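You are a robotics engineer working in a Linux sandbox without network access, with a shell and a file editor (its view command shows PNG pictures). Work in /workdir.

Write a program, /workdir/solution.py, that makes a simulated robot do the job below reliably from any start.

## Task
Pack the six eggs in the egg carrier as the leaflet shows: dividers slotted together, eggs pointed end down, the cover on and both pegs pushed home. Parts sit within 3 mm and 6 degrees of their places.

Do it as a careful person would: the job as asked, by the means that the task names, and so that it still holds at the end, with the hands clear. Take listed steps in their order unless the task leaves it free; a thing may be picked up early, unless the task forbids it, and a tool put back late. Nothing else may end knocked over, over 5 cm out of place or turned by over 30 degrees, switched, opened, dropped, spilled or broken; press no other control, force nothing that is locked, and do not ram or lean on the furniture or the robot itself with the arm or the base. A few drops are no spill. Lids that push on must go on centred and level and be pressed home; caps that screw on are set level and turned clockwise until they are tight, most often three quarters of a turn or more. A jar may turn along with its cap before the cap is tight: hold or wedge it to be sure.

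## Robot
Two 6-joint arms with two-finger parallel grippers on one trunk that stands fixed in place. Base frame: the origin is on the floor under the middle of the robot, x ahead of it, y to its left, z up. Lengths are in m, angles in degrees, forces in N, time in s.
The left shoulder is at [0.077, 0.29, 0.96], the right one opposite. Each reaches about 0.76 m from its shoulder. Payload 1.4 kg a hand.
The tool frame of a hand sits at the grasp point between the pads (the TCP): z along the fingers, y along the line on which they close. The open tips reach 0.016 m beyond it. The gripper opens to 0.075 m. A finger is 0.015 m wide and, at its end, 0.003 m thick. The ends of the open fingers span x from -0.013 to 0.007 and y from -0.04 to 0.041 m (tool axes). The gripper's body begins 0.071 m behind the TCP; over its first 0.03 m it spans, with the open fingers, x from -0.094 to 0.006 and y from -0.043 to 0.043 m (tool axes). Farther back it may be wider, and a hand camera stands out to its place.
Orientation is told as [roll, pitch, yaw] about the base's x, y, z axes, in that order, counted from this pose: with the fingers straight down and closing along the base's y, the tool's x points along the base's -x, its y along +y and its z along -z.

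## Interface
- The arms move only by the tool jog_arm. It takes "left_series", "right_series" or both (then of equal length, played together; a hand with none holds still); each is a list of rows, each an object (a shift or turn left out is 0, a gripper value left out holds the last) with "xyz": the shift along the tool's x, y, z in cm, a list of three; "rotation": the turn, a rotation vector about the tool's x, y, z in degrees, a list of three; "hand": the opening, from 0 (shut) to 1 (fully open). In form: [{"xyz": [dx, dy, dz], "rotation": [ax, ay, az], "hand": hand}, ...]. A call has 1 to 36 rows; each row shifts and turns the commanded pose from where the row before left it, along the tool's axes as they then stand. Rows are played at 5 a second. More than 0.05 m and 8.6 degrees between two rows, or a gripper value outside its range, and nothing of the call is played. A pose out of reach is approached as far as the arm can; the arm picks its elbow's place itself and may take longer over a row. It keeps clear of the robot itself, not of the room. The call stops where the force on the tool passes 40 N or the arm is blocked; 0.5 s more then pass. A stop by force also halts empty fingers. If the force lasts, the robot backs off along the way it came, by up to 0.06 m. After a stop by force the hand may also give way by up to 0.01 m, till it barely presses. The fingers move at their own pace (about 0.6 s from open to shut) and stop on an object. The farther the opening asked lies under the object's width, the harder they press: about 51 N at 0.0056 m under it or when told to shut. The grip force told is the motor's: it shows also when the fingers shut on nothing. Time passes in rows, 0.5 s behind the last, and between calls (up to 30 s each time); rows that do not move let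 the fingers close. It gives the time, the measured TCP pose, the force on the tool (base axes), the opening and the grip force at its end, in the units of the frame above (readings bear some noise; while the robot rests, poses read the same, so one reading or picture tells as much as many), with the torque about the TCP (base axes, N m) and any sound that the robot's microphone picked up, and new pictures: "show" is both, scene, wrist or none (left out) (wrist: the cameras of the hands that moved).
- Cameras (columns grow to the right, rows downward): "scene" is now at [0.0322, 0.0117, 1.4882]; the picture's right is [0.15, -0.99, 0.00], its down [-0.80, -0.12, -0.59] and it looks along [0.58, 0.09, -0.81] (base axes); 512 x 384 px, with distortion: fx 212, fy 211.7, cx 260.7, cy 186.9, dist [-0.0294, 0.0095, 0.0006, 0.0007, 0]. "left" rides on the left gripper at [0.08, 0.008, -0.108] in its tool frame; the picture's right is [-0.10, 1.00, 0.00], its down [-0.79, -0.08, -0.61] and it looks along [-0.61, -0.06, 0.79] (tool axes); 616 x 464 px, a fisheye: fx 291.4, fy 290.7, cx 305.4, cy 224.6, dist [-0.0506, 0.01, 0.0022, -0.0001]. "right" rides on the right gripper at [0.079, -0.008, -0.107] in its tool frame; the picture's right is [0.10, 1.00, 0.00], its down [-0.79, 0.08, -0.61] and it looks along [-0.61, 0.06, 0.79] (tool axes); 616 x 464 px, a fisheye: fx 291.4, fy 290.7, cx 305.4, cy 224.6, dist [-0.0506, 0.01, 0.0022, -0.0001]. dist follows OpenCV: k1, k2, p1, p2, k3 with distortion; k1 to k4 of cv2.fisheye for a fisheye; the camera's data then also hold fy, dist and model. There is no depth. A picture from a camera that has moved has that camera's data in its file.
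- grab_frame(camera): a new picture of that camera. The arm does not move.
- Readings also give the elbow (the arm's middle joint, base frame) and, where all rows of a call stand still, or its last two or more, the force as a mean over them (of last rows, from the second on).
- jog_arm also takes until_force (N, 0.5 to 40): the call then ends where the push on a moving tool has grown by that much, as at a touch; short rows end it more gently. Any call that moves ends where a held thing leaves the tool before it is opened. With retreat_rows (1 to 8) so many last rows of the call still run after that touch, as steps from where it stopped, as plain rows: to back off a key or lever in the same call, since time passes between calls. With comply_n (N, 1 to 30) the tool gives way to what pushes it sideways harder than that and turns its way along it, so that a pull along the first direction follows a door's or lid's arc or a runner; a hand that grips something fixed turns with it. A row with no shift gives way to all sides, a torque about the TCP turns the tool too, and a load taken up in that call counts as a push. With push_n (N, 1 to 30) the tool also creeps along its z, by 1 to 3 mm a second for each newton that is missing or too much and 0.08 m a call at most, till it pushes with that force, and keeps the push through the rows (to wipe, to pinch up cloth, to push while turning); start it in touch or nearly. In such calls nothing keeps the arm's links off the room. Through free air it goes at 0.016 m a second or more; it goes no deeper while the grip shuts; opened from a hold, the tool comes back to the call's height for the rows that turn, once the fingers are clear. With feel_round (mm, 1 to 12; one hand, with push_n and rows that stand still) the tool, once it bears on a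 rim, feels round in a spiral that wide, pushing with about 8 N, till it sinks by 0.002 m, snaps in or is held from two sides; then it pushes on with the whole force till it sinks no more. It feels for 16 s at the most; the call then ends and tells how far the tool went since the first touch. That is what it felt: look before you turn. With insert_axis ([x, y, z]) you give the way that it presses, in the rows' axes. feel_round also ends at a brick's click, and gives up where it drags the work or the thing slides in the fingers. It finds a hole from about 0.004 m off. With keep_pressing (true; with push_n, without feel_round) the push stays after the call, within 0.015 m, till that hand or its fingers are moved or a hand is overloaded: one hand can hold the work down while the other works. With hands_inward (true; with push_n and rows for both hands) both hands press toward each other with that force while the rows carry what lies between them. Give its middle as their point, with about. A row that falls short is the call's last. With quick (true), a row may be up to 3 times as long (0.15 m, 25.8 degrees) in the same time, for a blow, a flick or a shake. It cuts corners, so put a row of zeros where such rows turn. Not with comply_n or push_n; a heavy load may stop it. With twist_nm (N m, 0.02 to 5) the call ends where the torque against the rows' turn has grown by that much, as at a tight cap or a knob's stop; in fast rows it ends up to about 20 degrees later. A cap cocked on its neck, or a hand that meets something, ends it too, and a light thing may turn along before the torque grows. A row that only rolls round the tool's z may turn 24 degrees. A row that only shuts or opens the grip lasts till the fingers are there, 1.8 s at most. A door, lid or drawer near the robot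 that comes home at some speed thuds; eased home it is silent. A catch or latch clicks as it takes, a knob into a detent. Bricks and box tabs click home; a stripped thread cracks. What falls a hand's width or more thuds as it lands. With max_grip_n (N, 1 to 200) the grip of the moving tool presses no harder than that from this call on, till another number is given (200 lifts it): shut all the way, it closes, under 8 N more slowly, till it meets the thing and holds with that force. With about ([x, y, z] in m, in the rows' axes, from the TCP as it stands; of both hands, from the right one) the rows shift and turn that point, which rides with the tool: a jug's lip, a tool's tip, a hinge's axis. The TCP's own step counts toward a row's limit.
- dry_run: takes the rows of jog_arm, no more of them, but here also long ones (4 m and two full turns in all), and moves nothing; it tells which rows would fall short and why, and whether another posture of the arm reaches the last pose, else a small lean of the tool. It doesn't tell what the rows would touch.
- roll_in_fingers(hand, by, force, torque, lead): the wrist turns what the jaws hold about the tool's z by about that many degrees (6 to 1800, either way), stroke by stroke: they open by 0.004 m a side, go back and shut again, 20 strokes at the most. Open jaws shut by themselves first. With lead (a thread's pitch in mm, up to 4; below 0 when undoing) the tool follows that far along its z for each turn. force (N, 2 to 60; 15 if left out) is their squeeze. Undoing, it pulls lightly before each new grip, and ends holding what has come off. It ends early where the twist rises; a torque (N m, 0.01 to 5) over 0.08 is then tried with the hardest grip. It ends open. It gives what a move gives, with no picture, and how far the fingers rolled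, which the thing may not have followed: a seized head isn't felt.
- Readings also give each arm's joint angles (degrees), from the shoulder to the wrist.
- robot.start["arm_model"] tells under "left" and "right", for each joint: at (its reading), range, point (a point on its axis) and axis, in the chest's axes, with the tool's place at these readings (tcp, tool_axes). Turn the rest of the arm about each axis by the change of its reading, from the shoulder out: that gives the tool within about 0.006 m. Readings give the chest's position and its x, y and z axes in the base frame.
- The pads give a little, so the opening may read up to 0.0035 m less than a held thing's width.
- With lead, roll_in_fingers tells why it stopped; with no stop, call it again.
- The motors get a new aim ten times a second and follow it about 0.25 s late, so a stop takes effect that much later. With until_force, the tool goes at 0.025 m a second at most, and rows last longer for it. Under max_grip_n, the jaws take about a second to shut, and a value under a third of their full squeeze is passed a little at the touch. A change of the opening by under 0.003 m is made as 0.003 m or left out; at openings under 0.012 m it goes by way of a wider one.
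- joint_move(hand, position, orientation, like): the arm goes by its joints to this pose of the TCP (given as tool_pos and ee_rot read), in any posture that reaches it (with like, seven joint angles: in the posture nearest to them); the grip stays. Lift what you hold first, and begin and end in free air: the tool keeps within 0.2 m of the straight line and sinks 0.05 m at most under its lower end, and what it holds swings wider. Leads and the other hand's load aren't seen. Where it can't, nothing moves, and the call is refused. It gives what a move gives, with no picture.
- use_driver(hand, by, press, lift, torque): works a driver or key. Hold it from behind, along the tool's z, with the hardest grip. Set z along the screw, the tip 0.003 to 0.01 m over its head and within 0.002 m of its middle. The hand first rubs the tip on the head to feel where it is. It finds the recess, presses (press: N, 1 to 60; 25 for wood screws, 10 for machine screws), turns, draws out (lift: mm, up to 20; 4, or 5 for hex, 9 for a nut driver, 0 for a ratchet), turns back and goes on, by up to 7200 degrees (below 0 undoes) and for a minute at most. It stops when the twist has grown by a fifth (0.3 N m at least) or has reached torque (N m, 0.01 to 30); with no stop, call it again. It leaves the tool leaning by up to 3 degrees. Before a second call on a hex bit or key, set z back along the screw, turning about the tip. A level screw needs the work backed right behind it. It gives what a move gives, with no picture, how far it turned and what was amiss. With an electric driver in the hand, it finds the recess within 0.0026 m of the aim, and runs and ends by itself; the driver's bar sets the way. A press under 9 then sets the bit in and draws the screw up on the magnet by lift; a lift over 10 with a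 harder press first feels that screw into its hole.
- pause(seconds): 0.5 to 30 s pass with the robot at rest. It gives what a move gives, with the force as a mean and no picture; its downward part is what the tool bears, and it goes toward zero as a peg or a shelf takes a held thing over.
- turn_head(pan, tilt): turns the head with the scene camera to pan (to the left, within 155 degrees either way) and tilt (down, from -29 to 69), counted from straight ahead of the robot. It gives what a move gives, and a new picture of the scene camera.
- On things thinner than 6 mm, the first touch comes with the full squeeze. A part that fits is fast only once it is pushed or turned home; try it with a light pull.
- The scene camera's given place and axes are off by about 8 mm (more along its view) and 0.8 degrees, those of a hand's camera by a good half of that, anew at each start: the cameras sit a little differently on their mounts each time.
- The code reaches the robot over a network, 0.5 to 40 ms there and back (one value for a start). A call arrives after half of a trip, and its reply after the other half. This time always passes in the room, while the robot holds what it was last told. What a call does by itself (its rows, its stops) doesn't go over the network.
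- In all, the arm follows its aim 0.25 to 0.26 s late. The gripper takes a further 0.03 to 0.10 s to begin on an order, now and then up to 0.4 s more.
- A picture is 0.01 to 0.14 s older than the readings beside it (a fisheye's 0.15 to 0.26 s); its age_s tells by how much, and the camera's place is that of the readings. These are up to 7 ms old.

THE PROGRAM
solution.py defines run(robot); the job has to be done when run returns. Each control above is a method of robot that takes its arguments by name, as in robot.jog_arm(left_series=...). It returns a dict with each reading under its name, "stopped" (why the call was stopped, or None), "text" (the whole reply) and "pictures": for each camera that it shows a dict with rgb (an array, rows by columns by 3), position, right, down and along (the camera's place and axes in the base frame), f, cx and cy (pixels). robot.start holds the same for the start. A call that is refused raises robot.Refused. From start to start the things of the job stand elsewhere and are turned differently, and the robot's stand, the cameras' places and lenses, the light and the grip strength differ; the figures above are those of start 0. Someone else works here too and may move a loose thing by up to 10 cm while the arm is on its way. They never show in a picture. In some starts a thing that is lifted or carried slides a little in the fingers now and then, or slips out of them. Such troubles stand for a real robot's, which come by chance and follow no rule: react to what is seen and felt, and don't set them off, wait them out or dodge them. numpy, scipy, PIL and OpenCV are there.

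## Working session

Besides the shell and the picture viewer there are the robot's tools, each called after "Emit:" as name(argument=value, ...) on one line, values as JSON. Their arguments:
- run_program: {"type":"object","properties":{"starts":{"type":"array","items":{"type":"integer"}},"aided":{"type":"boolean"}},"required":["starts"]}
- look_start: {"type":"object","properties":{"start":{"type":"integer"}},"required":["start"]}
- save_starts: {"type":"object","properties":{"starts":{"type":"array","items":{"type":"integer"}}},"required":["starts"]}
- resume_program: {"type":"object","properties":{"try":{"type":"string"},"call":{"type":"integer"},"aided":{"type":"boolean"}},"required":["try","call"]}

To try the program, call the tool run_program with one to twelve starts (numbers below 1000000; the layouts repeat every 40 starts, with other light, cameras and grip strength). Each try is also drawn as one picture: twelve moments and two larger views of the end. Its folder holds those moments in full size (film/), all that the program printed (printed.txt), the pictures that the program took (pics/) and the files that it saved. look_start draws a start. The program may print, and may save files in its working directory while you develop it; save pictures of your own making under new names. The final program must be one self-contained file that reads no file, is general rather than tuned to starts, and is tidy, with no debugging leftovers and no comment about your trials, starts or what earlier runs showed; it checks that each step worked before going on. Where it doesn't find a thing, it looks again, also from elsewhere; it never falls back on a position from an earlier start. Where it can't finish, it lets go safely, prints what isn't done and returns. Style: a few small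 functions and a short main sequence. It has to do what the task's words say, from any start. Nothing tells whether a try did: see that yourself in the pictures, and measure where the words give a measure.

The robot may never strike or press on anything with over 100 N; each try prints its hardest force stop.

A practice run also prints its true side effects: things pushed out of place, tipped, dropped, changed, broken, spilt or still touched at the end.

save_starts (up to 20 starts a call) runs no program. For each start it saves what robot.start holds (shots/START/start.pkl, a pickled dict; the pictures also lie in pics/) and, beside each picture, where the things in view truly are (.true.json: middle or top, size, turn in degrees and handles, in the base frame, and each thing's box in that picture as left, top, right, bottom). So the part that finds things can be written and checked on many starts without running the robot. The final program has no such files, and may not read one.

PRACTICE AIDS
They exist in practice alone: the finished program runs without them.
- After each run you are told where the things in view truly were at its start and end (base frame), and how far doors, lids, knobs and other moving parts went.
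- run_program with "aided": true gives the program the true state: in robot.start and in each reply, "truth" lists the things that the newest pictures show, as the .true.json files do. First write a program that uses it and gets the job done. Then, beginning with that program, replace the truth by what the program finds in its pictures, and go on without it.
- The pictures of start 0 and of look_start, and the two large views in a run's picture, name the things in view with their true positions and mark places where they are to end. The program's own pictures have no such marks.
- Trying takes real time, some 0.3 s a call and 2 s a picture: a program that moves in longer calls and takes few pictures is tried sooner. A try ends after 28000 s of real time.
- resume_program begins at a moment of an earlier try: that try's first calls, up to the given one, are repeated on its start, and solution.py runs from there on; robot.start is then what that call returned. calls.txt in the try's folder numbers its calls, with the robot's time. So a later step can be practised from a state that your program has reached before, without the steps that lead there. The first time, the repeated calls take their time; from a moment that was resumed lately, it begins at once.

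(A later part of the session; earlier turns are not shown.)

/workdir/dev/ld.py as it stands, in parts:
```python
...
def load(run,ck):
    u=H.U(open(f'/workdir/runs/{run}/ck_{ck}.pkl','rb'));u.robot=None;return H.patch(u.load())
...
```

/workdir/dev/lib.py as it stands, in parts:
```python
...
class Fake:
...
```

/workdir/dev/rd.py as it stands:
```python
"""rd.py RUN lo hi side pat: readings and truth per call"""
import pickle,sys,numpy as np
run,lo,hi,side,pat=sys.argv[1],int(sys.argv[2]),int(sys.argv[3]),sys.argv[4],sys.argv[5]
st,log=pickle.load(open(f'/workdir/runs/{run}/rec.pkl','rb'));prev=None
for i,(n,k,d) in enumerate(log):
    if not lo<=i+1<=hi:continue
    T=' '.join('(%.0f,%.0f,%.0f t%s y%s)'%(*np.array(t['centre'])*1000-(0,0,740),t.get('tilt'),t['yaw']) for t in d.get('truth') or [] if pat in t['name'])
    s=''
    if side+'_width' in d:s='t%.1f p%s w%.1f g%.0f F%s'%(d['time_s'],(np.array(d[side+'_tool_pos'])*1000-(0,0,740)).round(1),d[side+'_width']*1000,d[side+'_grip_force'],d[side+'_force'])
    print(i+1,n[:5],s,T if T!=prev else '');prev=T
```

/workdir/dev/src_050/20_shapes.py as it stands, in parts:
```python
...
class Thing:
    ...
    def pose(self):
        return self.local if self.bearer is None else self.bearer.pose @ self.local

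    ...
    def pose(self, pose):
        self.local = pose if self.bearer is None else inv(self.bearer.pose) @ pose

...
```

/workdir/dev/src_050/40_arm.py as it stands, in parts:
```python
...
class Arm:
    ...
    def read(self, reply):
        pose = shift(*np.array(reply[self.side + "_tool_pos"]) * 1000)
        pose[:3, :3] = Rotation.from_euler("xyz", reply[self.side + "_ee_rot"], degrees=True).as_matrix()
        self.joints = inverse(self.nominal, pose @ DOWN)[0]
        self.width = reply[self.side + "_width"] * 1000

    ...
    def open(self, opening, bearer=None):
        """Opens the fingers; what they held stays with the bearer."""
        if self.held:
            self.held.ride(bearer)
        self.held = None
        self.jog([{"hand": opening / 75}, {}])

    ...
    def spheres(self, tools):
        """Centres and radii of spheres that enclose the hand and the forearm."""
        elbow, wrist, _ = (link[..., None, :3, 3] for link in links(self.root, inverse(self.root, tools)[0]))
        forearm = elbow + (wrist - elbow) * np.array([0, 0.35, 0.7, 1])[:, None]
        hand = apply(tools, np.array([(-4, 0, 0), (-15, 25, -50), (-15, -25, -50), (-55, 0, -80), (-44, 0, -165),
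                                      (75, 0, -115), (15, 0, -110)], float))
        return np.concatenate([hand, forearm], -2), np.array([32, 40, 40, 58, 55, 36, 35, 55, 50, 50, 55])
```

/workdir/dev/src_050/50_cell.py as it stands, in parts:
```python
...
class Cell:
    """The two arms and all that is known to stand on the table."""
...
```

```bash
cd /workdir; cat src/30_vision.py
```

```text
# ---------------------------------------------------------------- vision

class View:
    """A picture of a hand's camera, with the arm's readings at that moment."""

    def __init__(self, arm, picture, other=None):
        self.arm, self.joints, self.width = arm, arm.joints, arm.width
        self.rgb = cv2.GaussianBlur(picture["rgb"].astype(np.float32), (0, 0), 0.7)
        self.focal, self.centre = np.array([picture["f"], picture["fy"]]), np.array([picture["cx"], picture["cy"]])
        self.lens, self.other = picture["dist"], other and (other, other.joints, other.width)
        self.refresh()

    def refresh(self):
        """Takes up the arm's present calibration, and masks the grippers out."""
        self.pose, self.maps = self.arm.tool_at(self.joints) @ self.arm.mount, {}
        free = np.zeros(self.rgb.shape[:2], np.uint8)
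        cv2.circle(free, tuple(self.centre.astype(int).tolist()), 292, 1, -1)
        free[345:] = 0
        for arm, joints, width in filter(None, [(self.arm, self.joints, self.width), self.other]):
            for part in fingers(width) + ([] if arm is self.arm else HOUSINGS):
                points = apply(arm.tool_at(joints), part)
                if apply(inv(self.pose), points)[:, 2].min() > 5:
                    cv2.fillConvexPoly(free, cv2.convexHull(self.project(points).round().astype(np.int32)), 0)
        self.free = cv2.erode(free, np.ones((7, 7), np.uint8), borderValue=0)

    @property
    def eye(self):
        return self.pose[:3, 3]

    def project(self, points):
        local = (points - self.eye) @ self.pose[:3, :3]
        off = np.hypot(local[..., 0], local[..., 1]) + 1e-9
        angle = np.minimum(np.arctan2(off, local[..., 2]), 1.6)
        bent = angle * np.polyval([*self.lens[::-1], 1.0], angle ** 2)
        return self.centre + self.focal * local[..., :2] * (bent / off)[..., None]

    @staticmethod
    def at(image, pixels):
        """Nearest pixel values; the image may be a stack whose layer is the third coordinate."""
        u = np.clip(pixels[..., 0] + 0.5, 0, image.shape[-1] - 1).astype(int)
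        v = np.clip(pixels[..., 1] + 0.5, 0, image.shape[-2] - 1).astype(int)
        return image[v, u] if image.ndim == 2 else image[pixels[..., 2].astype(int), v, u]

    def colour(self, name):
        """How well each pixel matches a colour, from 0 to 1. Glaring pixels may be redder than they look."""
        if name not in self.maps:
            mean, spread = COLOURS[name]
            off = (tint(cv2.blur(self.rgb, (2, 2))) - tint(self.arm.white) - mean) / spread
            off[(self.rgb[..., 0] > 236) & (off[..., 0] < 0) & (name == "wood"), 0] = 0
            self.maps[name] = np.exp(-0.5 * (off ** 2).sum(2) ** 2 / 4).astype(np.float32) * self.free
        return self.maps[name]

    def nearness(self):
        """For each of twelve directions, how near each pixel is to an edge that runs that way."""
        if "edges" not in self.maps:
            gx, gy = (cv2.Sobel(self.rgb / self.arm.white, cv2.CV_32F, i, 1 - i) / 8 for i in (1, 0))
            xx, xy, yy = (gx * gx).sum(2), (gx * gy).sum(2), (gy * gy).sum(2)
            angle, size = np.arctan2(2 * xy, xx - yy) / 2, np.sqrt((xx + yy + np.hypot(xx - yy, 2 * xy)) / 2)
            parts = [(2000 * size * f(angle)).astype(np.int16) for f in (np.cos, np.sin)]
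            edges = (cv2.Canny(*parts, 45, 80, L2gradient=True) > 0) & (self.free > 0)
            layers = [~(edges & (np.abs(np.sin(angle - k * np.pi / 12)) < 0.3)) for k in range(12)]
            distance = np.array([cv2.distanceTransform(m.astype(np.uint8), cv2.DIST_L2, 3) for m in layers])
            self.maps["edges"] = 1 / (1 + np.minimum(distance, 50) ** 2 / 5)
        return self.maps["edges"]

    def normals(self, points, directions):
        run = self.project(points + 0.1 * directions) - self.project(points)
        return run[:, ::-1] * (-1, 1) / (norm(run, axis=1, keepdims=True) + 1e-9)

    def find_edges(self, pixels, normals, window, dark_to_light=False):
        """The distance along each normal to the likeliest edge within the window; nan where there is none."""
        steps = np.arange(-window - 1, window + 1.01, 0.5)
        grid = pixels[:, None] + steps[:, None] * normals[:, None]
        sideways = (normals[:, ::-1] * (-1, 1))[:, None]
        profile = sum(cv2.remap(self.rgb, (grid + k * sideways).astype(np.float32), None, cv2.INTER_LINEAR)
                      for k in (-1.2, 0, 1.2)) / (3 * self.arm.white)
        rise = profile[:, 2:] - profile[:, :-2]
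        slope = rise.mean(2) if dark_to_light else norm(rise, axis=2)
        strength = slope / (profile[:, 2:] + profile[:, :-2]).mean(2) if dark_to_light else np.minimum(slope, 0.2)
        peak = (slope[:, 1:-1] >= slope[:, 2:]) & (slope[:, 1:-1] > slope[:, :-2])
        merit = peak * strength[:, 1:-1] * np.exp(-(steps[2:-2] / window) ** 2 * (0.5 if dark_to_light else 1))
        rows, best = np.arange(len(pixels)), merit.argmax(1) + 1
        before, top, after = slope[rows, best - 1], slope[rows, best], slope[rows, best + 1]
        offset = steps[best + 1] + 0.25 * (before - after) / np.minimum(before - 2 * top + after, -1e-6)
        return np.where((merit.max(1) > 0) & (strength[rows, best] > 0.035), offset, np.nan)

    def outline(self, thing, others=(), masked=True):
        """The points on a thing's edges that this view can see, and the edges' directions."""
        points, directions = thing.shape.edges(apply(inv(thing.pose), self.eye[None])[0])
        points, directions = apply(thing.pose, points), directions @ thing.pose[:3, :3].T
        seen = self.at(self.free, self.project(points)) > 0 if masked else np.ones(len(points), bool)
        for body in ([] if thing.shape is EGG else [thing]) + [o for o in others if o is not thing.original]:
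            seen[seen] = ~body.hides(points[seen], self.eye)
        return points[seen], directions[seen]

    def shows(self, thing, others=()):
        """How much of a thing's outline is in plain view."""
        return len(self.outline(thing, others)[0]) / (len(self.outline(thing, masked=False)[0]) + 1)

    def match(self, thing, moves, others=()):
        """A quick score for a thing's edges and colour after each of many small moves."""
        points, directions = self.outline(thing, others, masked=False)
        if len(points) < 8:
            return np.zeros(len(moves))
        some = np.linspace(0, len(points) - 1, min(len(points), 130)).astype(int)
        points, normals = points[some], self.normals(points[some], directions[some])
        layer = np.round(np.arctan2(normals[:, 1], normals[:, 0]) * 12 / np.pi) % 12
        pixels = self.project(apply(moves, points))
        free = self.at(self.free, pixels)
        near = self.at(self.nearness(), np.dstack([pixels, np.broadcast_to(layer, free.shape)])) * free
        inside = self.project(apply(moves, 0.7 * points[::4] + 0.3 * thing.middle))
        colour = self.at(self.colour(thing.shape.colour), inside)
        return (near.sum(1) + 2 * colour.sum(1)) / (free.sum(1) + 0.25 * len(points))

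    def agreement(self, thing, others=(), within=1.1):
        """How much of a thing's outline and colour this view shows where it should be, from 0 to 1."""
        points, directions = self.outline(thing, others)
        if len(points) < 15:
            return 0.0
        hits = np.abs(self.find_edges(self.project(points), self.normals(points, directions), 2)) < within
        inside = self.project(0.7 * points + 0.3 * thing.middle)
        colour = self.at(self.colour(thing.shape.colour), inside).sum() / (self.at(self.free, inside).sum() + 3)
        return hits.sum() / (len(points) + 5) * min(1.0, (0.3 if thing.shape.radius < 100 else 0.6) + 1.4 * colour)


def tint(rgb):
    red, green, blue = np.moveaxis(np.log(rgb + 8), -1, 0)
    return np.stack([red - green, green - blue, green], -1)


def fit(views, freedom, others=()):
    """Moves things and views till the things' edges match the pictures.

    freedom maps each of them that may move to a frame, and to how far it may shift and turn in that frame.
    """
    bodies = list(freedom)
    starts = [body.pose for body in bodies]
    stiffness = np.concatenate([freedom[body][1] for body in bodies]) ** -2.0
    moves = np.zeros(6 * len(bodies))
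    for window in (5, 4, 3, 3, 2, 2):
        slopes, offsets = [np.zeros((0, len(moves)))], [np.zeros(0)]
        for view, thing in product(views, [body for body in bodies if isinstance(body, Thing)]):
            points, directions = view.outline(thing, others)
            if len(points) == 0:
                continue
            pixels, normals = view.project(points), view.normals(points, directions)
            offset = view.find_edges(pixels, normals, window)
            pull = np.stack([((view.project(points + 0.1 * e) - pixels) * normals).sum(1) * 10 for e in np.eye(3)], 1)
            slope = np.zeros((len(points), len(bodies), 6))
            for body, sign in ((thing, 1), (view, -1)):
                if body in freedom:
                    frame = freedom[body][0]
                    lever, force = apply(inv(frame), points), sign * pull @ frame[:3, :3]
                    slope[:, bodies.index(body)] = np.c_[force, np.radians(np.cross(lever, force))]
            slopes.append(slope.reshape(len(points), -1)[np.isfinite(offset)])
            offsets.append(offset[np.isfinite(offset)])
        slope, offset, step = np.concatenate(slopes), np.concatenate(offsets), np.zeros(len(moves))
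        for scale in (window, window / 2, window / 4, window / 4):
            weighted = slope.T * 0.7 / (1 + ((offset - slope @ step) / scale) ** 2)
            step = np.linalg.solve(weighted @ slope + np.diag(stiffness), weighted @ offset - stiffness * moves)
        moves += step
        for body, start, move in zip(bodies, starts, moves.reshape(-1, 6)):
            frame = freedom[body][0]
            body.pose = frame @ to_pose(move) @ inv(frame) @ start


def search(view, thing, frame, reach, angle, others=()):
    """The likeliest poses of a thing that is shifted by up to reach and turned by up to angle in the frame's plane."""
    step = max(2.2 * norm(thing.middle - view.eye) / view.focal[0], reach / 16)
    grid = np.mgrid[-reach:reach + step / 2:step, -reach:reach + step / 2:step].reshape(2, -1).T
    moves = shift(*(grid[norm(grid, axis=1) <= reach + step] @ frame[:3, :2].T).T)
    count = int(np.radians(angle) * thing.shape.radius / step / 1.3 + 0.5)
    found = []
    for turned in np.linspace(-angle, angle, 2 * count + 1) if count else [0.0]:
        trial = thing.copy(frame @ turn("z", turned) @ inv(frame))
        score = view.match(trial, moves, others) * (1 - 0.03 * norm(moves[:, :3, 3], axis=1) / reach)
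        found.append((score.max(), moves[score.argmax()] @ trial.pose))
    scores = np.array([0] + [score for score, _ in found] + [0])
    peaks = [found[i] for i in np.flatnonzero((scores[1:-1] >= scores[:-2]) & (scores[1:-1] > scores[2:]))]
    return [pose for _, pose in sorted(peaks, key=lambda peak: -peak[0])[:3]]


def shake(view, thing, slack, others=()):
    """Improves a rough pose by trying many small changes of its distance, place and tilt."""
    random = np.random.default_rng(0)
    for scale in (1, 1, 0.7, 0.5, 0.3):
        ray = (thing.middle - view.eye) / norm(thing.middle - view.eye)
        draws = random.normal(size=(1500, 7)) * scale * (np.arange(1500) > 0)[:, None]
        moves = shift(*(thing.middle + 3 * draws[:, :3] + 1.5 * slack[0] * draws[:, 6:] * ray).T)
        moves[:, :3, :3] = Rotation.from_rotvec(0.8 * slack[1] * draws[:, 3:6], degrees=True).as_matrix()
        moves = moves @ shift(*-thing.middle)
        thing.pose = moves[view.match(thing, moves, others).argmax()] @ thing.pose


def locate(view, thing, reach, angle, others=(), slack=(1.5, 0.4), frame=None):
    """Sets a thing's pose to where the view shows it, and returns how well that agrees.

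    It is sought in the frame's plane (its own, if none is given), which it may leave by the slack (mm, degrees).
    A large slack is for a camera that is not yet calibrated; then other heights are tried too.
    """
    start = thing.pose
    best = (0.0, start)
    angle = min(angle, thing.shape.symmetry / 2) if frame is None else angle
    spread = np.array([4, 4, slack[0], slack[1], slack[1], 4 if angle else slack[1]])
    for rise in (0, 2, -2, 4, -4, 6, -6) if slack[0] > 5 else (0,):
        thing.pose = shift(z=rise * slack[0]) @ start
        for thing.pose in search(view, thing, thing.pose if frame is None else frame, reach, angle, others):
            if slack[0] > 5:
                shake(view, thing, slack, others)
            fit([view], {thing: (thing.pose if frame is None else frame, spread)}, others)
            best = max(best, (view.agreement(thing, others), thing.pose), key=lambda option: option[0])
            if best[0] > 0.9:
                break
        if best[0] > 0.85:
            break
    thing.pose = best[1]
    return best[0]


def spots(views, shape, size):
    """Places on the table that stand out by a shape's colour over about that size, the best first."""
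    x, y = np.mgrid[100:860:3.0, -680:760:3.0]
    places = np.stack([x, y, np.full_like(x, TABLE + shape.middle[2])], -1)
    total, weight = 0, 0.05
    for view in views:
        pixels, nearness = view.project(places), (300 / norm(places - view.eye, axis=-1)) ** 2
        total = total + view.at(view.colour(shape.colour), pixels) * nearness
        weight = weight + view.at(view.free, pixels) * nearness
    score, around = (cv2.GaussianBlur(total / weight, (0, 0), size / k) for k in (12, 4))
    score = (score - around) * ((x > TABLE_EDGE) & (x < 800 - shape.radius) & (np.abs(y - 40) < 640))
    peaks = (score == cv2.dilate(score, np.ones((int(size / 4) * 2 + 1,) * 2))) & (score > 0.07)
    return places[peaks][np.argsort(-score[peaks])][:, :2]


# ---------------------------------------------------------------- calibration

NEAR_BODY = np.array([0.0, 11.0, 94.0, 74.0, 0.0, 0.0])
OFFSET_SPREAD = np.array([0.7, 0.7, 1.2, 2.5, 2.0, 2.5] * 2 + [2.5] * 6)


def measure_table_colour(views):
    """The colour of the table top: the commonest among the lighter half of what lies on it."""
    x, y = np.mgrid[300:560:5.0, -400:500:5.0]
    samples = []
    for view in views:
        pixels = view.project(np.stack([x, y, np.full_like(x, TABLE)], -1))
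        u, v = pixels[view.at(view.free, pixels) > 0].round().astype(int).T
        samples.append(view.rgb[v, u])
    samples = np.concatenate(samples)
    samples = samples[samples[:, 2] > np.percentile(samples[:, 2], 45)]
    return np.median(samples, 0).astype(np.float32)


def fit_mount(arm, views):
    """Finds how the camera sits on the hand from the fingers' outlines."""
    nominal, spread, move = arm.mount, np.array([4.4, 2.5, 4.7, 0.4, 0.4, 0.4]), np.zeros(6)

    def project(view, move, points):
        view.pose = shift(*move[:3]) @ nominal @ to_pose(np.r_[0, 0, 0, move[3:]])
        return view.project(points)

    for window in (24, 20, 14, 10, 7, 5, 4, 3, 2, 2):
        matches = []
        for view, sign in product(views, (1, -1)):
            tip = [(6.2, 0.8, 15.6), (6.2, 2.2, 15.6)]
            lines = [(FINGER_FRONT, (0, sign, 0)), (tip, (0, 0, 1)), (FINGER_REAR, (0, -sign, 0))]
            for line, outward in lines[:3 if view.width > 35 else 2]:
                points, directions = along(finger(line, view.width, sign), 0.4 if line is tip else 2)
                pixels, normals = project(view, move, points), view.normals(points, directions)
                normals *= np.sign(((view.project(points + 0.1 * np.array(outward)) - pixels) * normals).sum(1))[:, None]
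                offset = view.find_edges(pixels, normals, window, dark_to_light=True)
                good = np.isfinite(offset)
                matches.append((view, points[good], (pixels + offset[:, None] * normals)[good], normals[good]))

        def misfit(move):
            errors = np.concatenate([((project(v, move, p) - seen) * n).sum(1) for v, p, seen, n in matches])
            return np.r_[np.sign(errors) * np.sqrt(np.log1p((4 * errors / window) ** 2)) / 2, move / spread]

        move = least_squares(misfit, move, max_nfev=8).x
    arm.mount = shift(*move[:3]) @ nominal @ to_pose(np.r_[0, 0, 0, move[3:]])


def fit_offsets(arms, things, sightings):
    """Finds the arms' offsets and roots and the things' poses from (view, thing, its pose as that camera saw it).

    Returns each sighting's misfit.
    """
    hand, part = np.array([(arms.index(view.arm), things.index(thing)) for view, thing, _ in sightings]).T
    joints, nominal = np.array([view.joints for view, _, _ in sightings]), np.array([arm.nominal for arm in arms])
    seen = np.array([view.arm.mount @ pose for view, _, pose in sightings])
    spread = np.repeat([1.3, 0.3], 3) * norm([pose[:3, 3] for _, _, pose in sightings], axis=1)[:, None] / 300

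    def unpack(x):
        """A root is shifted so that the tool is read about right when it is near the body."""
        offsets = x[:12].reshape(2, 6)
        moved = between(forward(np.zeros(3), NEAR_BODY), forward(np.zeros(3), NEAR_BODY + offsets))[:, :3]
        return offsets, nominal - moved + x[12:18].reshape(2, 3), flat(*x[18:].reshape(-1, 3).T)

    def misfits(x):
        offsets, roots, poses = unpack(x)
        return between(poses[part], forward(roots[hand].T, joints + offsets[hand]) @ seen) / spread

    x = guess = np.concatenate([np.zeros(18)] + [(*thing.pose[:2, 3], heading(thing.pose)) for thing in things])
    doubt = np.r_[OFFSET_SPREAD, np.full(3 * len(things), 100)]
    for loss in ("linear", "soft_l1"):
        x = least_squares(lambda x: np.r_[misfits(x).ravel(), (x - guess) / doubt], x, loss=loss, f_scale=2).x
    offsets, roots, poses = unpack(x)
    for i, arm in enumerate(arms):
        arm.offsets, arm.root = offsets[i], roots[i]
    for thing, pose in zip(things, poses):
        thing.pose = pose
    return norm(misfits(x), axis=1)
```

```bash
cd /workdir; cat src/60_survey.py; awk 'length>120{print FILENAME":"FNR": "length}' src/*.py
```

```text
# ---------------------------------------------------------------- finding the parts

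# Where the cameras go to see the whole table: x, y, height, yaw and pitch of the tool, and the opening.
LOOKOUTS = {
    "left": [(290, 420, 260, 0, 12, 75), (370, 400, 250, 0, 30, 20), (400, 160, 260, -10, 32, 45),
             (290, 130, 260, -10, 12, 20)],
    "right": [(280, -130, 260, 0, 10, 75), (400, -110, 260, 5, 34, 20), (400, -310, 250, 0, 34, 45),
              (290, -320, 260, 0, 12, 20)],
}


def scan(cell, arm, turned=0.0):
    """Pictures of an arm's half of the table."""
    cell.park(cell.other(arm))
    views = []
    for x, y, height, yaw, pitch, opening in LOOKOUTS[arm.side]:
        cell.travel(arm, flat(x, y, 0, height) @ aimed(yaw + turned, pitch), None if arm.held else opening)
        views += cell.look(arm)
    return views


def best_views(views, thing, others):
    return sorted(views, key=lambda view: -view.shows(thing, others) ** 3 / norm(thing.middle - view.eye))


def confirm(views, thing, others, reach, slack):
    """Seeks a thing round its pose in the views that show it best; returns how well the best two agree."""
    guess, best = thing.pose, (0.0, thing.pose)
    for first in best_views(views, thing, others)[:2]:
        thing.pose = guess
        score, pose = locate(first, thing, reach, 180, others, slack), thing.pose
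        if score > 0.5 and pose[0, 3] > TABLE_EDGE and first.shows(thing, others) > 0.5:
            seconds = [view for view in best_views(views, thing, others) if view is not first][:2]
            again = [locate(view, thing.copy(), 4 * slack[0], 8, others, slack) for view in seconds]
            best = max(best, ((score + max(again)) / 2, pose), key=lambda option: option[0])
        if best[0] > 0.8:
            break
    thing.pose = best[1]
    return best[0]


def confirm_fallen(views, egg, others, reach, slack):
    """Like confirm, for an egg that may lie or lean in any way and at any height."""
    pair, middle, found = best_views(views, egg, others)[:2], egg.middle, []
    across, seen_from = np.arange(-reach, reach + 1, reach / 7), pair[1].pose
    moves = shift(*options(across, across, np.arange(21, 70, 4) + TABLE - middle[2]))
    for yaw, lean in [(0, 0), *product(range(0, 360, 45), (30, 60)), *product(range(0, 360, 30), (99,))]:
        egg.pose = shift(*middle) @ turn("z", yaw) @ turn("y", lean) @ turn("z", -yaw) @ shift(*-EGG.middle)
        egg.pose = moves[sum(view.match(egg, moves, others) for view in pair).argmax()] @ egg.pose
        centre = egg.pose @ shift(*EGG.middle)
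        fit(pair, {egg: (centre, np.array([4, 4, 4, 15, 15, 0.01])), pair[1]: (centre, np.repeat(slack, 3) / 2)}, others)
        scores = [np.mean([view.agreement(egg, others, within) for view in pair]) for within in (1.1, 0.6, 0.3)]
        found.append((sum(scores), scores[0], egg.pose))
        pair[1].pose = seen_from
    _, score, egg.pose = max(found, key=lambda option: option[0])
    return score


def apart(thing, others):
    """Whether a thing's middle lies outside all the others; it may stand in the tray."""
    return all(other.shape is TRAY or other.distance(thing.middle[None])[0] > 3 for other in others)


def discover(views, name, shape, count, others=(), slack=(3.0, 0.8), judge=confirm):
    """Up to so many things of a shape that the views show, and that are not among the others."""
    found, chosen, size = [], [], min(1.3 * shape.radius, 130)
    things = [Thing(name, shape, flat(x, y)) for x, y in spots(views, shape, size)]
    for thing in [thing for thing in things if apart(thing, others)][:2 * count + 5]:
        if any(other.shape is TRAY and other.distance(thing.pose[None, :3, 3])[0] < 1 for other in others):
            thing.pose = shift(z=EGG_SEAT) @ thing.pose
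        found.append((judge(views, thing, others, 0.6 * size, slack), thing))
        chosen = []
        for score, thing in sorted(found, key=lambda option: -option[0]):
            if score > 0.62 and apart(thing, [*others, *(other for _, other in chosen)]):
                chosen.append((score, thing))
        if sum(score > 0.8 for score, _ in chosen) >= count:
            break
    return [thing for _, thing in chosen[:count]]


def calibrate(cell, views, near, reach, slack):
    """Finds both arms' joint offsets from pictures of the large things. The near views have to agree on the carrier."""
    sightings, things = [], [thing for thing in cell.things if 50 < thing.shape.radius < 200]
    for view, thing in product(views, things):
        trial = thing.copy()
        if view.shows(trial, cell.things) > 0.6 and norm(trial.middle - view.eye) < 700:
            if locate(view, trial, reach, reach / 5, cell.things, slack) > 0.8:
                sightings.append((view, thing, inv(view.pose) @ trial.pose))
    misfits = fit_offsets([cell.left, cell.right], things, sightings) if sightings else []
    agreeing = [view for (view, thing, _), misfit in zip(sightings, misfits) if thing is cell.carrier and misfit < 7]
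    if sum(view in agreeing for view in near) < len(near) - 1 or np.median(misfits) > 4:
        raise Failed("the pictures do not agree with each other")
    for view in views:
        view.refresh()


def find(cell, views, name, shape, count, slack=(3.0, 0.8)):
    """Adds so many things of a shape to the cell; takes more pictures from other angles while some are missing."""
    for turned in (-30, 30, None):
        cell.things += discover(views, name, shape, count - len(cell.all(name)), cell.things, slack)
        if len(cell.all(name)) == count:
            return cell.all(name)[0]
        if turned is None:
            raise Failed(f"{len(cell.all(name))} of {count} found: {name}")
        views += scan(cell, cell.left, turned) + scan(cell, cell.right, turned)


def survey(cell):
    """Calibrates the cameras and the arms, and finds every part."""
    cell.things, views, near = [cell.deck], [], []
    for arm in cell.arms:
        arm.forget_calibration()
        own = scan(cell, arm)
        arm.white = measure_table_colour(own)
        fit_mount(arm, own)
        views += own
    for view in views:
        view.refresh()
    cell.carrier = find(cell, views, "carrier", CARRIER, 1, (10, 3))
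    for arm in cell.arms[::-1]:
        cell.park(cell.other(arm))
        for azimuth in (-70, 70):
            cell.watch(arm, cell.carrier.middle, bearing(arm, cell.carrier.middle) + azimuth, 80)
            near += cell.look(arm)
    views += near
    calibrate(cell, views, near, 60, (10, 3))
    cell.cover = find(cell, views, "cover", COVER, 1)
    cell.tray = find(cell, views, "tray", TRAY, 1)
    cell.rack = find(cell, views, "rack", FULL_RACK, 1)
    calibrate(cell, views, near, 16, (5, 1.5))
    cell.rack.shape, cell.wall = RACK, cell.tray.middle[1] - TRAY_TO_WALL
    cell.dividers = [Thing("divider", shape, place, cell.rack) for shape, place in RACK_SLOTS]
    cell.things += cell.dividers
    find(cell, views, "egg", EGG, 6)
    find(cell, views, "peg", PEG, 2)


def look_round(cell, place, elevation=65, distance=330):
    """Two pictures of a place from the nearer hand that is free."""
    arm = min(cell.free_arms(), key=lambda arm: norm(place - arm.root))
    cell.park(cell.other(arm))
    views = []
    for azimuth in (-35, 35):
        cell.watch(arm, place, bearing(arm, place) + azimuth, elevation, distance)
        views += cell.look(arm)
    return views


def examine_egg(cell, egg):
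    """Sees from near how an egg has come to rest, and whether that is in the carrier."""
    egg.ride(None)
    if confirm_fallen(look_round(cell, egg.middle, 60, 190), egg, cell.things, 14, (3.0, 0.1)) < 0.5:
        raise Lost(egg)
    if (np.abs((inv(cell.carrier.pose) @ shift(*egg.middle))[:2, 3]) < (102, 69)).all():
        egg.ride(cell.carrier)


def is_gone(cell, views, thing):
    """Whether the views show a thing's place clearly, and the thing is not there."""
    views = [view for view in views if norm(thing.middle - view.eye) < 480 and view.shows(thing, cell.things) > 0.75]
    return bool(views) and all(locate(view, thing.copy(), 12, 8, cell.things, (3, 0.8)) < 0.5 for view in views)


def refind(cell, lost):
    """Seeks a thing that is not where it was, and all else that turns out to be gone: first nearby, then all over."""
    views = look_round(cell, lost.middle)
    if lost.bearer and not is_gone(cell, views, lost):
        return
    missing = [lost] + [thing for thing in cell.things[1:] if thing is not lost and thing.bearer is None
                        and is_gone(cell, views, thing)]
    for turned in (0, 30, None):
        for thing in sorted(missing, key=lambda thing: -thing.shape.radius):
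            others = [other for other in cell.things if other not in missing and other.bearer not in missing]
            judge = confirm_fallen if thing.shape is EGG else confirm
            for found in discover(views, thing.name, thing.shape, 1, others, judge=judge):
                flipped = thing.shape.symmetry == 180 and found.pose[:3, 0] @ thing.pose[:3, 0] < 0
                thing.bearer, thing.local = None, found.pose @ turn("z", 180.0 * flipped)
                missing.remove(thing)
                if thing.shape is EGG:
                    examine_egg(cell, thing)
        if lost not in missing:
            return
        if turned is None:
            raise Failed(f"the {lost.name} cannot be found")
        views += [view for arm in cell.arms for view in scan(cell, arm, turned)]
src/30_vision.py:272: 121
src/40_arm.py:70: 123
src/50_cell.py:65: 121
src/50_cell.py:124: 121
src/60_survey.py:53: 121
src/80_steps.py:73: 125
src/80_steps.py:135: 125
src/80_steps.py:271: 122
src/80_steps.py:279: 122
src/80_steps.py:281: 124
src/80_steps.py:330: 135
```

```bash
cd /workdir; ls runs | wc -l; ls runs | sed 's/_start.*//' | uniq -c | awk '{printf "%s:%s ",$2,$1}'; echo; head -3 runs/050_start19/calls.txt; grep -l "left the tool" runs/*/calls.txt | tr '\n' ' '; echo; cat dev/oor.py; cat dev/rec.py
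```

```text
116
002:1 004:1 005:1 006:1 007:1 008:6 009:2 010:2 011:1 012:3 013:2 014:1 015:1 016:1 017:1 018:1 019:6 020:1 021:1 022:1 023:1 024:1 025:1 026:1 027:1 028:1 029:1 030:1 031:1 032:1 033:12 034:1 035:2 036:10 037:1 038:1 039:1 040:1 041:1 042:1 043:1 044:5 045:10 046:6 047:4 048:1 049:1 050:12 
1 3.5 s jog_arm
2 5.7 s jog_arm
3 6.7 s pause

import pickle,sys,glob,numpy as np
for r in sorted(glob.glob('/workdir/runs/'+sys.argv[1])):
    try:st,log=pickle.load(open(r+'/rec.pkl','rb'))
    except Exception:continue
    for i,(n,k,d) in enumerate(log):
        o=[x for x in d if 'out of reach' in x]
        if o or d.get('stopped'):
            s='left' if 'left_series' in k else 'right'
            print(r[14:],i+1,len(k[s+'_series']),d.get('stopped'),[(x,d[x]) for x in o],np.round(d[s+'_tool_pos'],3),d[s+'_joint angles'],'before',log[i-1][2].get(s+'_joint angles'),'other',d[('right' if s=='left' else 'left')+'_tool_pos'])
"""Recording / replaying robot for development."""
import pickle,os,glob,json,numpy as np
from PIL import Image
class Recorder:
    def __init__(s,robot):
        s.robot=robot;s.start=robot.start;s.Refused=robot.Refused;s.log=[]
    def __getattr__(s,name):
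        def call(**kw):
            r=getattr(s.robot,name)(**kw)
            d={k:v for k,v in r.items() if k not in('pictures','text')}
            d['pictures']={c:{k:v for k,v in p.items() if k!='rgb'} for c,p in (r.get('pictures') or {}).items()}
            s.log.append((name,kw,d));return r
        return call
    def save(s):
        st={k:v for k,v in s.start.items() if k!='pictures'}
        pickle.dump((st,s.log),open('rec.pkl','wb'))
class Ended(BaseException):pass
class Replay:
    class Refused(Exception):pass
    def __init__(s,folder):
        s.folder=folder;s.start,s.log=pickle.load(open(folder+'/rec.pkl','rb'));s.n=0
        s.files=sorted(f for f in glob.glob(folder+'/pics/*.png') if not os.path.basename(f).startswith('000'))
        s.files.sort(key=lambda f:int(os.path.basename(f).split('_')[0]));s.k=0
    def __getattr__(s,name):
        def call(**kw):
            if s.n>=len(s.log):raise Ended('log ended')
            n,k,d=s.log[s.n]
            if n!=name or set(k)!=set(kw):raise Ended(f'diverged at {s.n}: {n} {list(k)} vs {name} {list(kw)}')
            s.n+=1;d=dict(d);d['pictures']={c:dict(p) for c,p in d['pictures'].items()}
            for c,p in d['pictures'].items():
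                p['rgb']=np.array(Image.open(s.files[s.k]).convert('RGB'));s.k+=1
            return d
        return call
```

```bash
cd /workdir; cat > dev/slips.py <<'E'
import pickle,sys,glob,re,os
for r in sorted(glob.glob('/workdir/runs/'+sys.argv[1])):
    try:st,log=pickle.load(open(r+'/rec.pkl','rb'))
    except Exception:continue
    if len(log)<300:continue
    ev=[]
    steps=[(int(l.split()[0]),l.split('#####')[1].strip()) for l in open(r+'/log.txt') if '#####' in l] if os.path.exists(r+'/log.txt') else []
    for i,(n,k,d) in enumerate(log):
        if d.get('stopped') and 'left the tool' in d['stopped']:
            s=[x for x in steps if x[0]<=i]
            ev.append((i+1,s[-1][1] if s else '?',round(d['time_s'])))
    print(r[14:],len(log),steps[0][1] if steps else '',ev)
E
python3 dev/slips.py '*'
```

```text
010_start22 328  []
012_start0 350  []
012_start22 392  []Traceback (most recent call last):
  File "/workdir/dev/slips.py", line 7, in <module>
    steps=[(int(l.split()[0]),l.split('#####')[1].strip()) for l in open(r+'/log.txt') if '#####' in l] if os.path.exists(r+'/log.txt') else []
            ~~~^^^^^^^^^^^^^^
ValueError: invalid literal for int() with base 10: "name,step=STEPS[cell.at];H.log('#####',name);lib.complete(cell,step);cell.at+=1"
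```

```bash
cd /workdir; sed -i "s/if '#####' in l\]/if '#####' in l and l.split()[0].isdigit()]/" dev/slips.py; python3 dev/slips.py '*' | awk '{printf "%s; ", $0}'
```

```text
010_start22 328  []; 012_start0 350  []; 012_start22 392  []; 013_start22 479 finding the parts []; 016_start22 733 egg 1 of 6 []; 019_start1 1599 finding the parts []; 019_start2 1449 finding the parts []; 019_start3 994 finding the parts []; 019_start4 418 finding the parts [(403, 'divider 3 of 3', 411)]; 019_start5 454 finding the parts []; 033_start10 1498 finding the parts []; 033_start11 1480 finding the parts []; 033_start12 1468 finding the parts []; 033_start13 340 finding the parts []; 033_start14 941 finding the parts []; 033_start16 874 finding the parts []; 033_start5 354 finding the parts []; 033_start6 1978 finding the parts []; 033_start7 1495 finding the parts []; 033_start8 1322 finding the parts []; 033_start9 1381 finding the parts []; 035_start10 1466 finding the parts []; 035_start5 2063 finding the parts []; 036_start13 1495 finding the parts []; 036_start14 1482 finding the parts []; 036_start15 1388 finding the parts []; 036_start16 952 finding the parts [(680, 'egg 4 of 6', 665)]; 036_start18 1464 finding the parts []; 036_start19 1349 finding the parts []; 036_start20 882 finding the parts []; 036_start21 797 finding the parts []; 036_start6 443 finding the parts []; 039_start18 301  []; 043_start18 1127 0 []; 044_start16 1707 finding the parts []; 044_start17 1697 finding the parts []; 044_start20 1003 finding the parts []; 044_start21 1551 finding the parts []; 044_start6 1785 finding the parts []; 045_start20 1776 finding the parts [(1124, 'the cover', 1028)]; 045_start22 1643 finding the parts []; 045_start23 1587 finding the parts []; 045_start24 1902 finding the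 parts []; 045_start25 1418 finding the parts []; 045_start26 2264 finding the parts []; 045_start27 1907 finding the parts []; 045_start28 1760 finding the parts []; 045_start30 1793 finding the parts []; 047_start1 1696 finding the parts []; 047_start2 1613 finding the parts []; 047_start3 1579 finding the parts []; 047_start4 1625 finding the parts []; 050_start0 1903 finding the parts []; 050_start10 1526 finding the parts []; 050_start11 1612 finding the parts []; 050_start12 1667 finding the parts []; 050_start13 1612 finding the parts []; 050_start14 1430 finding the parts []; 050_start15 1547 finding the parts []; 050_start18 1480 finding the parts []; 050_start19 1494 finding the parts [(1081, 'the cover', 1103)]; 050_start7 1576 finding the parts []; 050_start8 1401 finding the parts []; 050_start9 1530 finding the parts []; 
```

```bash
cd /workdir; cat dev/ld.py; cat > /tmp/a.py <<'E'
import sys;sys.path.insert(0,'/workdir/dev')
from ld import *
import pickle
st,log=pickle.load(open('/workdir/runs/050_start14/rec.pkl','rb'))
cell=Cell(Fake(st));d=log[834][2]
cell.left.read(d);cell.right.read(d)
(m,r),(t,_)=cell.left.spheres(cell.left.pose[None]),cell.right.spheres(cell.right.pose)
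A=norm(m[0][:,None]-t,axis=-1)-r[:,None]-r
print(A.min(),np.unravel_index(A.argmin(),A.shape));print(A.round())
print(cell.left.pose,cell.right.pose)
E
python3 /tmp/a.py; grep -n "divider" runs/019_start4/log.txt | tail -8 | cut -c1-160
```

```text
from lib import *
import harness as H
def load(run,ck):
    u=H.U(open(f'/workdir/runs/{run}/ck_{ck}.pkl','rb'));u.robot=None;return H.patch(u.load())
def views(run,cell,want=None):
    r=Replay(f'/workdir/runs/{run}');V={};k=len(r.files)-sum(len(d['pictures']) for n,kw,d in r.log)
    for i,(n,kw,d) in enumerate(r.log):
        if 'left_width' in d:cell.left.read(d);cell.right.read(d)
        for c,p in d['pictures'].items():
            if want is None or i+1 in want:
                p=dict(p,rgb=np.array(Image.open(r.files[k]).convert('RGB')));a=getattr(cell,c);V[i+1]=View(a,p,cell.other(a));V[i+1].truth=d.get('truth')
            k+=1
    return V
def replay_at(run,ck):
    """the cell of a checkpoint, on a robot that replays what followed"""
    cell=load(run,ck);r=Replay(f'/workdir/runs/{run}')
    r.n=int([l for l in open(r.folder+'/log.txt') if l.rstrip().endswith('CHECKPOINT '+ck)][0].split()[0])
    r.k=len(r.files)-sum(len(d['pictures']) for n,kw,d in r.log[r.n:])
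    cell.robot=cell.left.robot=cell.right.robot=r;return cell,r
def true_of(r,name):
    return [t for t in r.log[r.n-1][2]['truth'] if name in t['name']][0]
6.746412316253441 (np.int64(3), np.int64(1))
[[ 97. 112. 143. 141. 214. 192. 180. 344. 311. 290. 283.]
 [ 81.  79. 118. 103. 171. 167. 148. 319. 278. 249. 237.]
 [ 62.  64. 101.  97. 161. 135. 126. 282. 248. 229. 227.]
 [ 19.   7.  49.  32.  98.  97.  75. 255. 209. 177. 165.]
 [ 73.  28.  78.  41.  73.  90.  69. 216. 167. 133. 124.]
 [167. 148. 195. 175. 218. 199. 196. 302. 276. 265. 268.]
 [111.  91. 138. 117. 165. 154. 144. 280. 244. 223. 221.]
 [351. 309. 356. 320. 316. 315. 322. 309. 302. 309. 325.]
 [275. 229. 276. 238. 234. 240. 242. 257. 237. 235. 247.]
 [197. 146. 193. 151. 147. 166. 160. 215. 179. 162. 166.]
 [131.  75. 120.  73.  70. 106.  88. 190. 138. 103.  96.]]
[[  -0.37    0.92    0.11  267.9 ]
 [   0.85    0.38   -0.36 -194.6 ]
 [  -0.38   -0.04   -0.92  881.7 ]
 [   0.      0.      0.      1.  ]] [[  -0.98    0.      0.17  260.3 ]
 [   0.      1.      0.   -319.4 ]
 [  -0.17    0.01   -0.98  988.  ]
 [   0.      0.      0.      1.  ]]
122: 349    => divider [30.8 -1.6 20.8] ypr [89.9 0.3 -0.4] F [0.3 -0.3 -0.9]
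123: 349  APPROVE divider
125: 349  ##### divider 3 of 3
126: 349  TAKE divider
145: 412    REFIND divider
160:  File "<string>", line 1311, in fit_divider
161:  File "<string>", line 1305, in plan_divider
163:lib.Failed: the divider or its place is out of reach
```

```bash
cd /workdir; ls runs/019_start4 runs/019_start4/film | head -40; sed -n 126,150p runs/019_start4/log.txt | cut -c1-170; python3 dev/rd.py 019_start4 385 418 left divider | cut -c1-220
```

```text
runs/019_start4:
calls.txt
ck_1.pkl
ck_2.pkl
ck_3.pkl
ck_4.pkl
dbg
film.png
log.txt
printed.txt
rec.pkl
solution.py
 349  TAKE divider
 350    travel r [260.0 -320.0 990.0] q [ -5. -15. 115.  71.   1.   4.]
 351    travel l [647.6 430.7 827.5] q [  9.  62.  51.  45.  -4. -99.]
 353    see l rack 0.74 moved [0.3 1.9 -0.9 -0.0 0.2 0.3]
 360    slide l 7 calls way [6.2 2.9 -32.4] err [0.4 1.0 -0.3 -0.3 -0.1 0.3] lead [0.8 0.4 -3.0]
 362    see l rack 0.65 moved [-0.3 0.1 0.9 -0.1 0.4 -0.0]
 367    slide l 5 calls way [3.9 -0.4 -20.8] err [0.0 0.1 0.5 0.0 0.0 0.1] lead [1.6 0.2 -1.8]
 369    see l rack 0.58 moved [0.3 -1.5 0.1 -0.1 0.2 -0.3]
 376    slide l 7 calls way [0.2 -1.8 -0.7] err [1.0 0.1 1.1 0.2 -0.3 -0.0] lead [-2.1 -2.9 -6.0]
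 378    see l rack 0.60 moved [-0.1 -1.4 -0.5 0.0 0.5 -0.1]
 385    slide l 7 calls way [-0.7 -1.6 -1.9] err [0.8 0.8 2.0 0.2 -0.3 0.0] lead [-5.7 -7.9 -12.0]
 387    see l rack 0.63 moved [-0.2 -0.7 -0.2 -0.2 0.3 -0.1]
 388    shut l 4.2
 401  slide l 13 calls way [-2.5 0.0 13.5] err [-1.7 -0.8 0.9 0.1 0.5 0.0] lead [1.6 -14.7 -7.3]
 402  shut l 2.1
 402  PUT
 403    FAILED in travel : the left arm was stopped: stopped in row 29 (left hand): the held thing left the tool; the commanded pose is now the measured one
 403  RECOVER
 412    slide l 7 calls way [0.0 0.0 45.0] err [-0.7 0.0 -0.7 0.1 0.1 -0.0] lead [0.2 -0.4 4.1]
 412    REFIND divider
 413      travel l [355.7 165.2 1010.9] q [-23.   7.  90.  69. -10. -33.]
 416      travel l [338.3 108.3 1010.9] q [-35.  10.  87.  70.  10.  35.]
 418  RECOVER
 418  RECOVER
 418  RECOVER
385 jog_a t388.4 p[660.8 427.2  34.7] w19.7 g0 F[2.7, 1.0, 2.5] (399,85,32 t0 y90.0) (399,54,32 t0 y0.0) (660,440,20 t0 y-90.0)
386 pause t389.4 p[660.7 427.2  34.5] w19.7 g0 F[1.6, 0.8, 2.6] 
387 grab_  
388 jog_a t391.9 p[656.2 425.5  31.8] w4.2 g10 F[0.1, 0.0, 3.0] (399,85,32 t0 y90.0) (399,54,32 t0 y0.0) (659,440,20 t10 y-90.0)
389 jog_a t392.6 p[656.1 425.6  32.7] w4.2 g11 F[8.5, 1.5, 1.5] 
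390 jog_a t393.4 p[655.7 425.   31.6] w4.2 g11 F[-8.4, -0.5, -0.8] 
391 jog_a t394.1 p[655.9 425.4  32.9] w4.2 g11 F[2.3, 1.3, -2.5] 
392 jog_a t394.8 p[655.8 425.4  33.4] w4.2 g11 F[7.4, 1.8, -3.3] (399,85,32 t0 y90.0) (399,54,32 t0 y0.0) (659,440,20 t11 y-90.0)
393 jog_a t395.6 p[654.9 424.8  32.8] w4.2 g10 F[-4.1, 0.9, -4.9] (399,85,32 t0 y90.0) (399,54,32 t0 y0.0) (658,440,20 t11 y-90.0)
394 jog_a t396.5 p[654.1 425.1  32.9] w4.2 g11 F[-2.9, 0.5, -7.2] (399,85,32 t0 y90.0) (399,54,32 t0 y0.0) (658,439,20 t11 y-90.0)
395 jog_a t397.7 p[652.1 427.4  47.8] w3.4 g4 F[6.7, 2.0, -3.8] (399,85,32 t0 y90.0) (399,54,32 t0 y0.0) (657,441,27 t15 y-92.0)
396 jog_a t398.4 p[651.6 427.6  52.7] w3.6 g6 F[14.6, 4.7, -4.0] (399,85,32 t0 y90.0) (399,54,32 t0 y0.0) (656,442,29 t17 y-93.0)
397 jog_a t399.7 p[650.6 428.9  54.5] w2.7 g9 F[-3.0, 1.5, -2.1] (399,85,32 t0 y90.0) (399,54,32 t0 y0.0) (656,443,31 t19 y-93.0)
398 jog_a t400.4 p[650.7 428.4  54.4] w2.7 g8 F[6.3, 2.5, -1.0] 
399 jog_a t401.1 p[650.9 427.8  53.3] w2.5 g8 F[-1.5, 2.3, 0.6] (399,85,32 t0 y90.0) (399,54,32 t0 y0.0) (656,442,31 t18 y-93.0)
400 jog_a t401.9 p[651.1 426.2  49.8] w2.5 g8 F[-9.7, -1.6, 1.9] (399,85,32 t0 y90.0) (399,54,32 t0 y0.0) (656,441,29 t17 y-92.0)
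401 jog_a t402.6 p[651.9 424.7  46.3] w2.5 g8 F[-11.0, 0.6, 0.8] (399,85,32 t0 y90.0) (399,54,32 t0 y0.0) (657,440,26 t15 y-92.0)
402 jog_a t403.9 p[651.9 424.6  46.6] w2.1 g30 F[-2.6, 0.5, 2.1] 
403 jog_a t411.0 p[410.7 121.6 103.4] w0.0 g40 F[-0.8, -0.3, -0.3] (354,64,32 t0 y112.0) (365,35,32 t0 y22.0) (406,181,32 t88 y17.0)
404 jog_a t411.7 p[410.6 121.4 103.2] w0.0 g41 F[-0.7, 0.5, -0.6] 
405 jog_a t412.9 p[410.7 121.4 103.3] w16.0 g0 F[-0.8, -0.4, -0.3] 
406 jog_a t413.6 p[410.3 121.7 107. ] w16.0 g0 F[-1.5, 0.2, -1.2] 
407 jog_a t414.3 p[410.6 122.3 114.3] w16.0 g0 F[5.7, -2.5, -0.7] 
408 jog_a t415.1 p[411.  121.1 120.8] w16.0 g0 F[-0.2, -0.1, -1.4] 
409 jog_a t415.8 p[411.8 121.5 129.7] w16.0 g0 F[5.7, -2.7, -1.3] 
410 jog_a t416.5 p[410.  121.5 135.3] w16.0 g0 F[-2.2, 1.5, -1.9] 
411 jog_a t417.2 p[411.  120.9 142.1] w16.0 g0 F[-2.6, 0.9, -1.8] 
412 jog_a t418.0 p[410.  121.4 147.6] w16.0 g0 F[-0.5, 0.8, -1.1] 
413 jog_a t421.5 p[356.  165.6 265.2] w75.0 g0 F[5.1, -0.9, 2.5] 
414 pause t422.5 p[356.4 166.3 265. ] w75.0 g0 F[1.2, -0.3, 0.8] 
415 grab_  
416 jog_a t425.8 p[339.1 109.5 267.3] w75.0 g0 F[-0.6, 1.5, -1.9] 
417 pause t426.9 p[339.1 109.5 267.3] w75.0 g0 F[-1.0, 0.9, -1.1] 
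418 grab_  ls: cannot access 'runs/019_start4/film': No such file or directory
```

```bash
cd /workdir; python3 dev/rd.py 050_start19 1074 1083 left cover | cut -c1-200; python3 dev/rd.py 045_start20 1116 1126 left cover | cut -c1-200; python3 dev/rd.py 036_start16 672 682 right brown | cut -c1-300; cat dev/rd.py
```

```text
1074 jog_a t1096.4 p[268.9 475.4  51.6] w17.7 g41 F[-0.2, 0.7, 1.8] (269,472,28 t0 y-86.0)
1075 jog_a t1097.2 p[268.9 474.9  51.9] w17.7 g41 F[1.3, 2.5, -1.0] 
1076 jog_a t1097.9 p[266.4 473.2  54.9] w17.7 g41 F[-1.6, -1.3, -2.6] (267,470,31 t0 y-86.0)
1077 jog_a t1098.6 p[268.3 475.3  64.2] w17.7 g41 F[-0.7, -0.2, -2.0] (268,472,40 t0 y-86.0)
1078 jog_a t1099.3 p[269.3 476.3  67.9] w17.7 g41 F[0.4, 1.0, -2.0] (270,473,44 t1 y-86.0)
1079 jog_a t1100.2 p[269.3 475.9  72.1] w17.7 g41 F[2.5, 3.3, -3.8] (269,472,48 t0 y-86.0)
1080 jog_a t1100.9 p[268.4 475.1  76. ] w17.7 g42 F[0.5, 0.8, -3.0] (268,472,52 t0 y-86.0)
1081 jog_a t1103.4 p[269.  475.  121.7] w0.0 g39 F[0.3, 0.3, 0.1] (275,469,28 t0 y-85.0)
1082 jog_a t1104.7 p[269.  475.1 121.8] w0.0 g40 F[-1.3, 0.1, 0.7] 
1083 jog_a t1105.5 p[268.2 475.7 121.6] w0.0 g40 F[-0.4, -0.8, 0.3] 
1116 jog_a t1018.6 p[415.6 326.8  50.9] w39.9 g0 F[-0.5, -0.4, -0.4] (416,338,28 t0 y-90.0)
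1117 jog_a t1020.8 p[415.7 326.9  50.8] w17.7 g41 F[0.4, -0.5, 0.1] (415,338,28 t0 y-90.0)
1118 jog_a t1021.5 p[414.7 327.2  51.1] w17.7 g41 F[-2.7, -1.0, -1.6] (414,338,28 t0 y-90.0)
1119 jog_a t1022.2 p[410.6 327.   54.7] w17.7 g41 F[0.1, -0.6, -3.7] (410,339,31 t1 y-90.0)
1120 jog_a t1023.0 p[415.5 327.5  63.1] w17.7 g41 F[-0.5, -0.2, -2.5] (415,339,40 t0 y-90.0)
1121 jog_a t1023.7 p[415.  326.9  66.7] w17.7 g42 F[-0.4, -0.1, -3.4] (414,339,43 t0 y-90.0)
1122 jog_a t1024.4 p[416.4 326.4  72.4] w17.7 g41 F[0.4, -0.6, -3.6] (416,338,49 t0 y-90.0)
1123 jog_a t1025.2 p[415.2 327.8  75.9] w17.7 g41 F[0.6, 0.3, -2.9] (414,339,53 t0 y-90.0)
1124 jog_a t1028.0 p[413.5 328.3 184.7] w0.0 g40 F[-0.1, 0.6, 0.9] (404,333,28 t0 y-97.0)
1125 jog_a t1029.3 p[413.5 328.4 184.8] w0.0 g39 F[-0.1, -0.7, -0.3] 
1126 jog_a t1030.1 p[413.5 328.4 184.8] w0.0 g40 F[0.6, 0.2, 0.2] 
672 jog_a t654.3 p[ 260.7 -318.6  247.5] w75.0 g0 F[-0.1, -0.4, -0.1] (368,202,34 t2 y-58.0) (305,202,34 t1 y-15.0) (367,140,34 t0 y11.0) (372,-100,34 t0 y-90.0) (297,-175,34 t0 y-90.0) (372,-175,34 t0 y-90.0)
673 pause t655.4 p[ 260.7 -318.6  247.5] w75.0 g0 F[-0.2, 0.5, 0.2] 
674 grab_  
675 jog_a t656.3 p[ 260.7 -318.7  247.5] w75.0 g0 F[0.1, 0.0, -0.1] 
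676 jog_a t658.8 p[ 260.7 -318.6  247.5] w75.0 g0 F[0.2, -0.6, -0.1] 
677 jog_a t659.5 p[ 260.7 -318.6  247.5] w75.0 g0 F[0.4, -0.5, -0.1] (368,202,34 t2 y-58.0) (305,202,34 t1 y-15.0) (367,140,34 t0 y11.0) (372,-99,36 t0 y-90.0) (297,-175,34 t0 y-90.0) (372,-175,34 t0 y-90.0)
678 jog_a t660.3 p[ 260.7 -318.6  247.5] w75.0 g0 F[-0.6, -0.8, 0.5] (368,202,34 t2 y-58.0) (305,202,34 t1 y-15.0) (367,140,34 t0 y11.0) (369,-96,42 t1 y-90.0) (297,-175,34 t0 y-90.0) (372,-175,34 t0 y-90.0)
679 jog_a t661.0 p[ 260.7 -318.7  247.5] w75.0 g0 F[0.0, 0.4, -0.6] (368,202,34 t2 y-58.0) (305,202,34 t1 y-15.0) (367,140,34 t0 y11.0) (372,-99,52 t0 y-90.0) (297,-175,34 t0 y-90.0) (372,-175,34 t0 y-90.0)
680 jog_a t664.7 p[ 260.7 -318.6  247.5] w75.0 g0 F[0.5, 0.4, -0.4] (368,202,34 t2 y-58.0) (305,202,34 t1 y-15.0) (367,140,34 t0 y11.0) (4653,-9096,-60712 t13 y-86.0) (297,-175,34 t0 y-90.0) (372,-175,34 t0 y-90.0)
681 jog_a t666.0 p[ 260.7 -318.7  247.5] w75.0 g0 F[-0.2, 0.2, 0.6] 
682 jog_a t666.8 p[ 260.7 -318.7  247.5] w75.0 g0 F[0.6, -1.1, -0.3] 
"""rd.py RUN lo hi side pat: readings and truth per call"""
import pickle,sys,numpy as np
run,lo,hi,side,pat=sys.argv[1],int(sys.argv[2]),int(sys.argv[3]),sys.argv[4],sys.argv[5]
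st,log=pickle.load(open(f'/workdir/runs/{run}/rec.pkl','rb'));prev=None
for i,(n,k,d) in enumerate(log):
    if not lo<=i+1<=hi:continue
    T=' '.join('(%.0f,%.0f,%.0f t%s y%s)'%(*np.array(t['centre'])*1000-(0,0,740),t.get('tilt'),t['yaw']) for t in d.get('truth') or [] if pat in t['name'])
    s=''
    if side+'_width' in d:s='t%.1f p%s w%.1f g%.0f F%s'%(d['time_s'],(np.array(d[side+'_tool_pos'])*1000-(0,0,740)).round(1),d[side+'_width']*1000,d[side+'_grip_force'],d[side+'_force'])
    print(i+1,n[:5],s,T if T!=prev else '');prev=T
```

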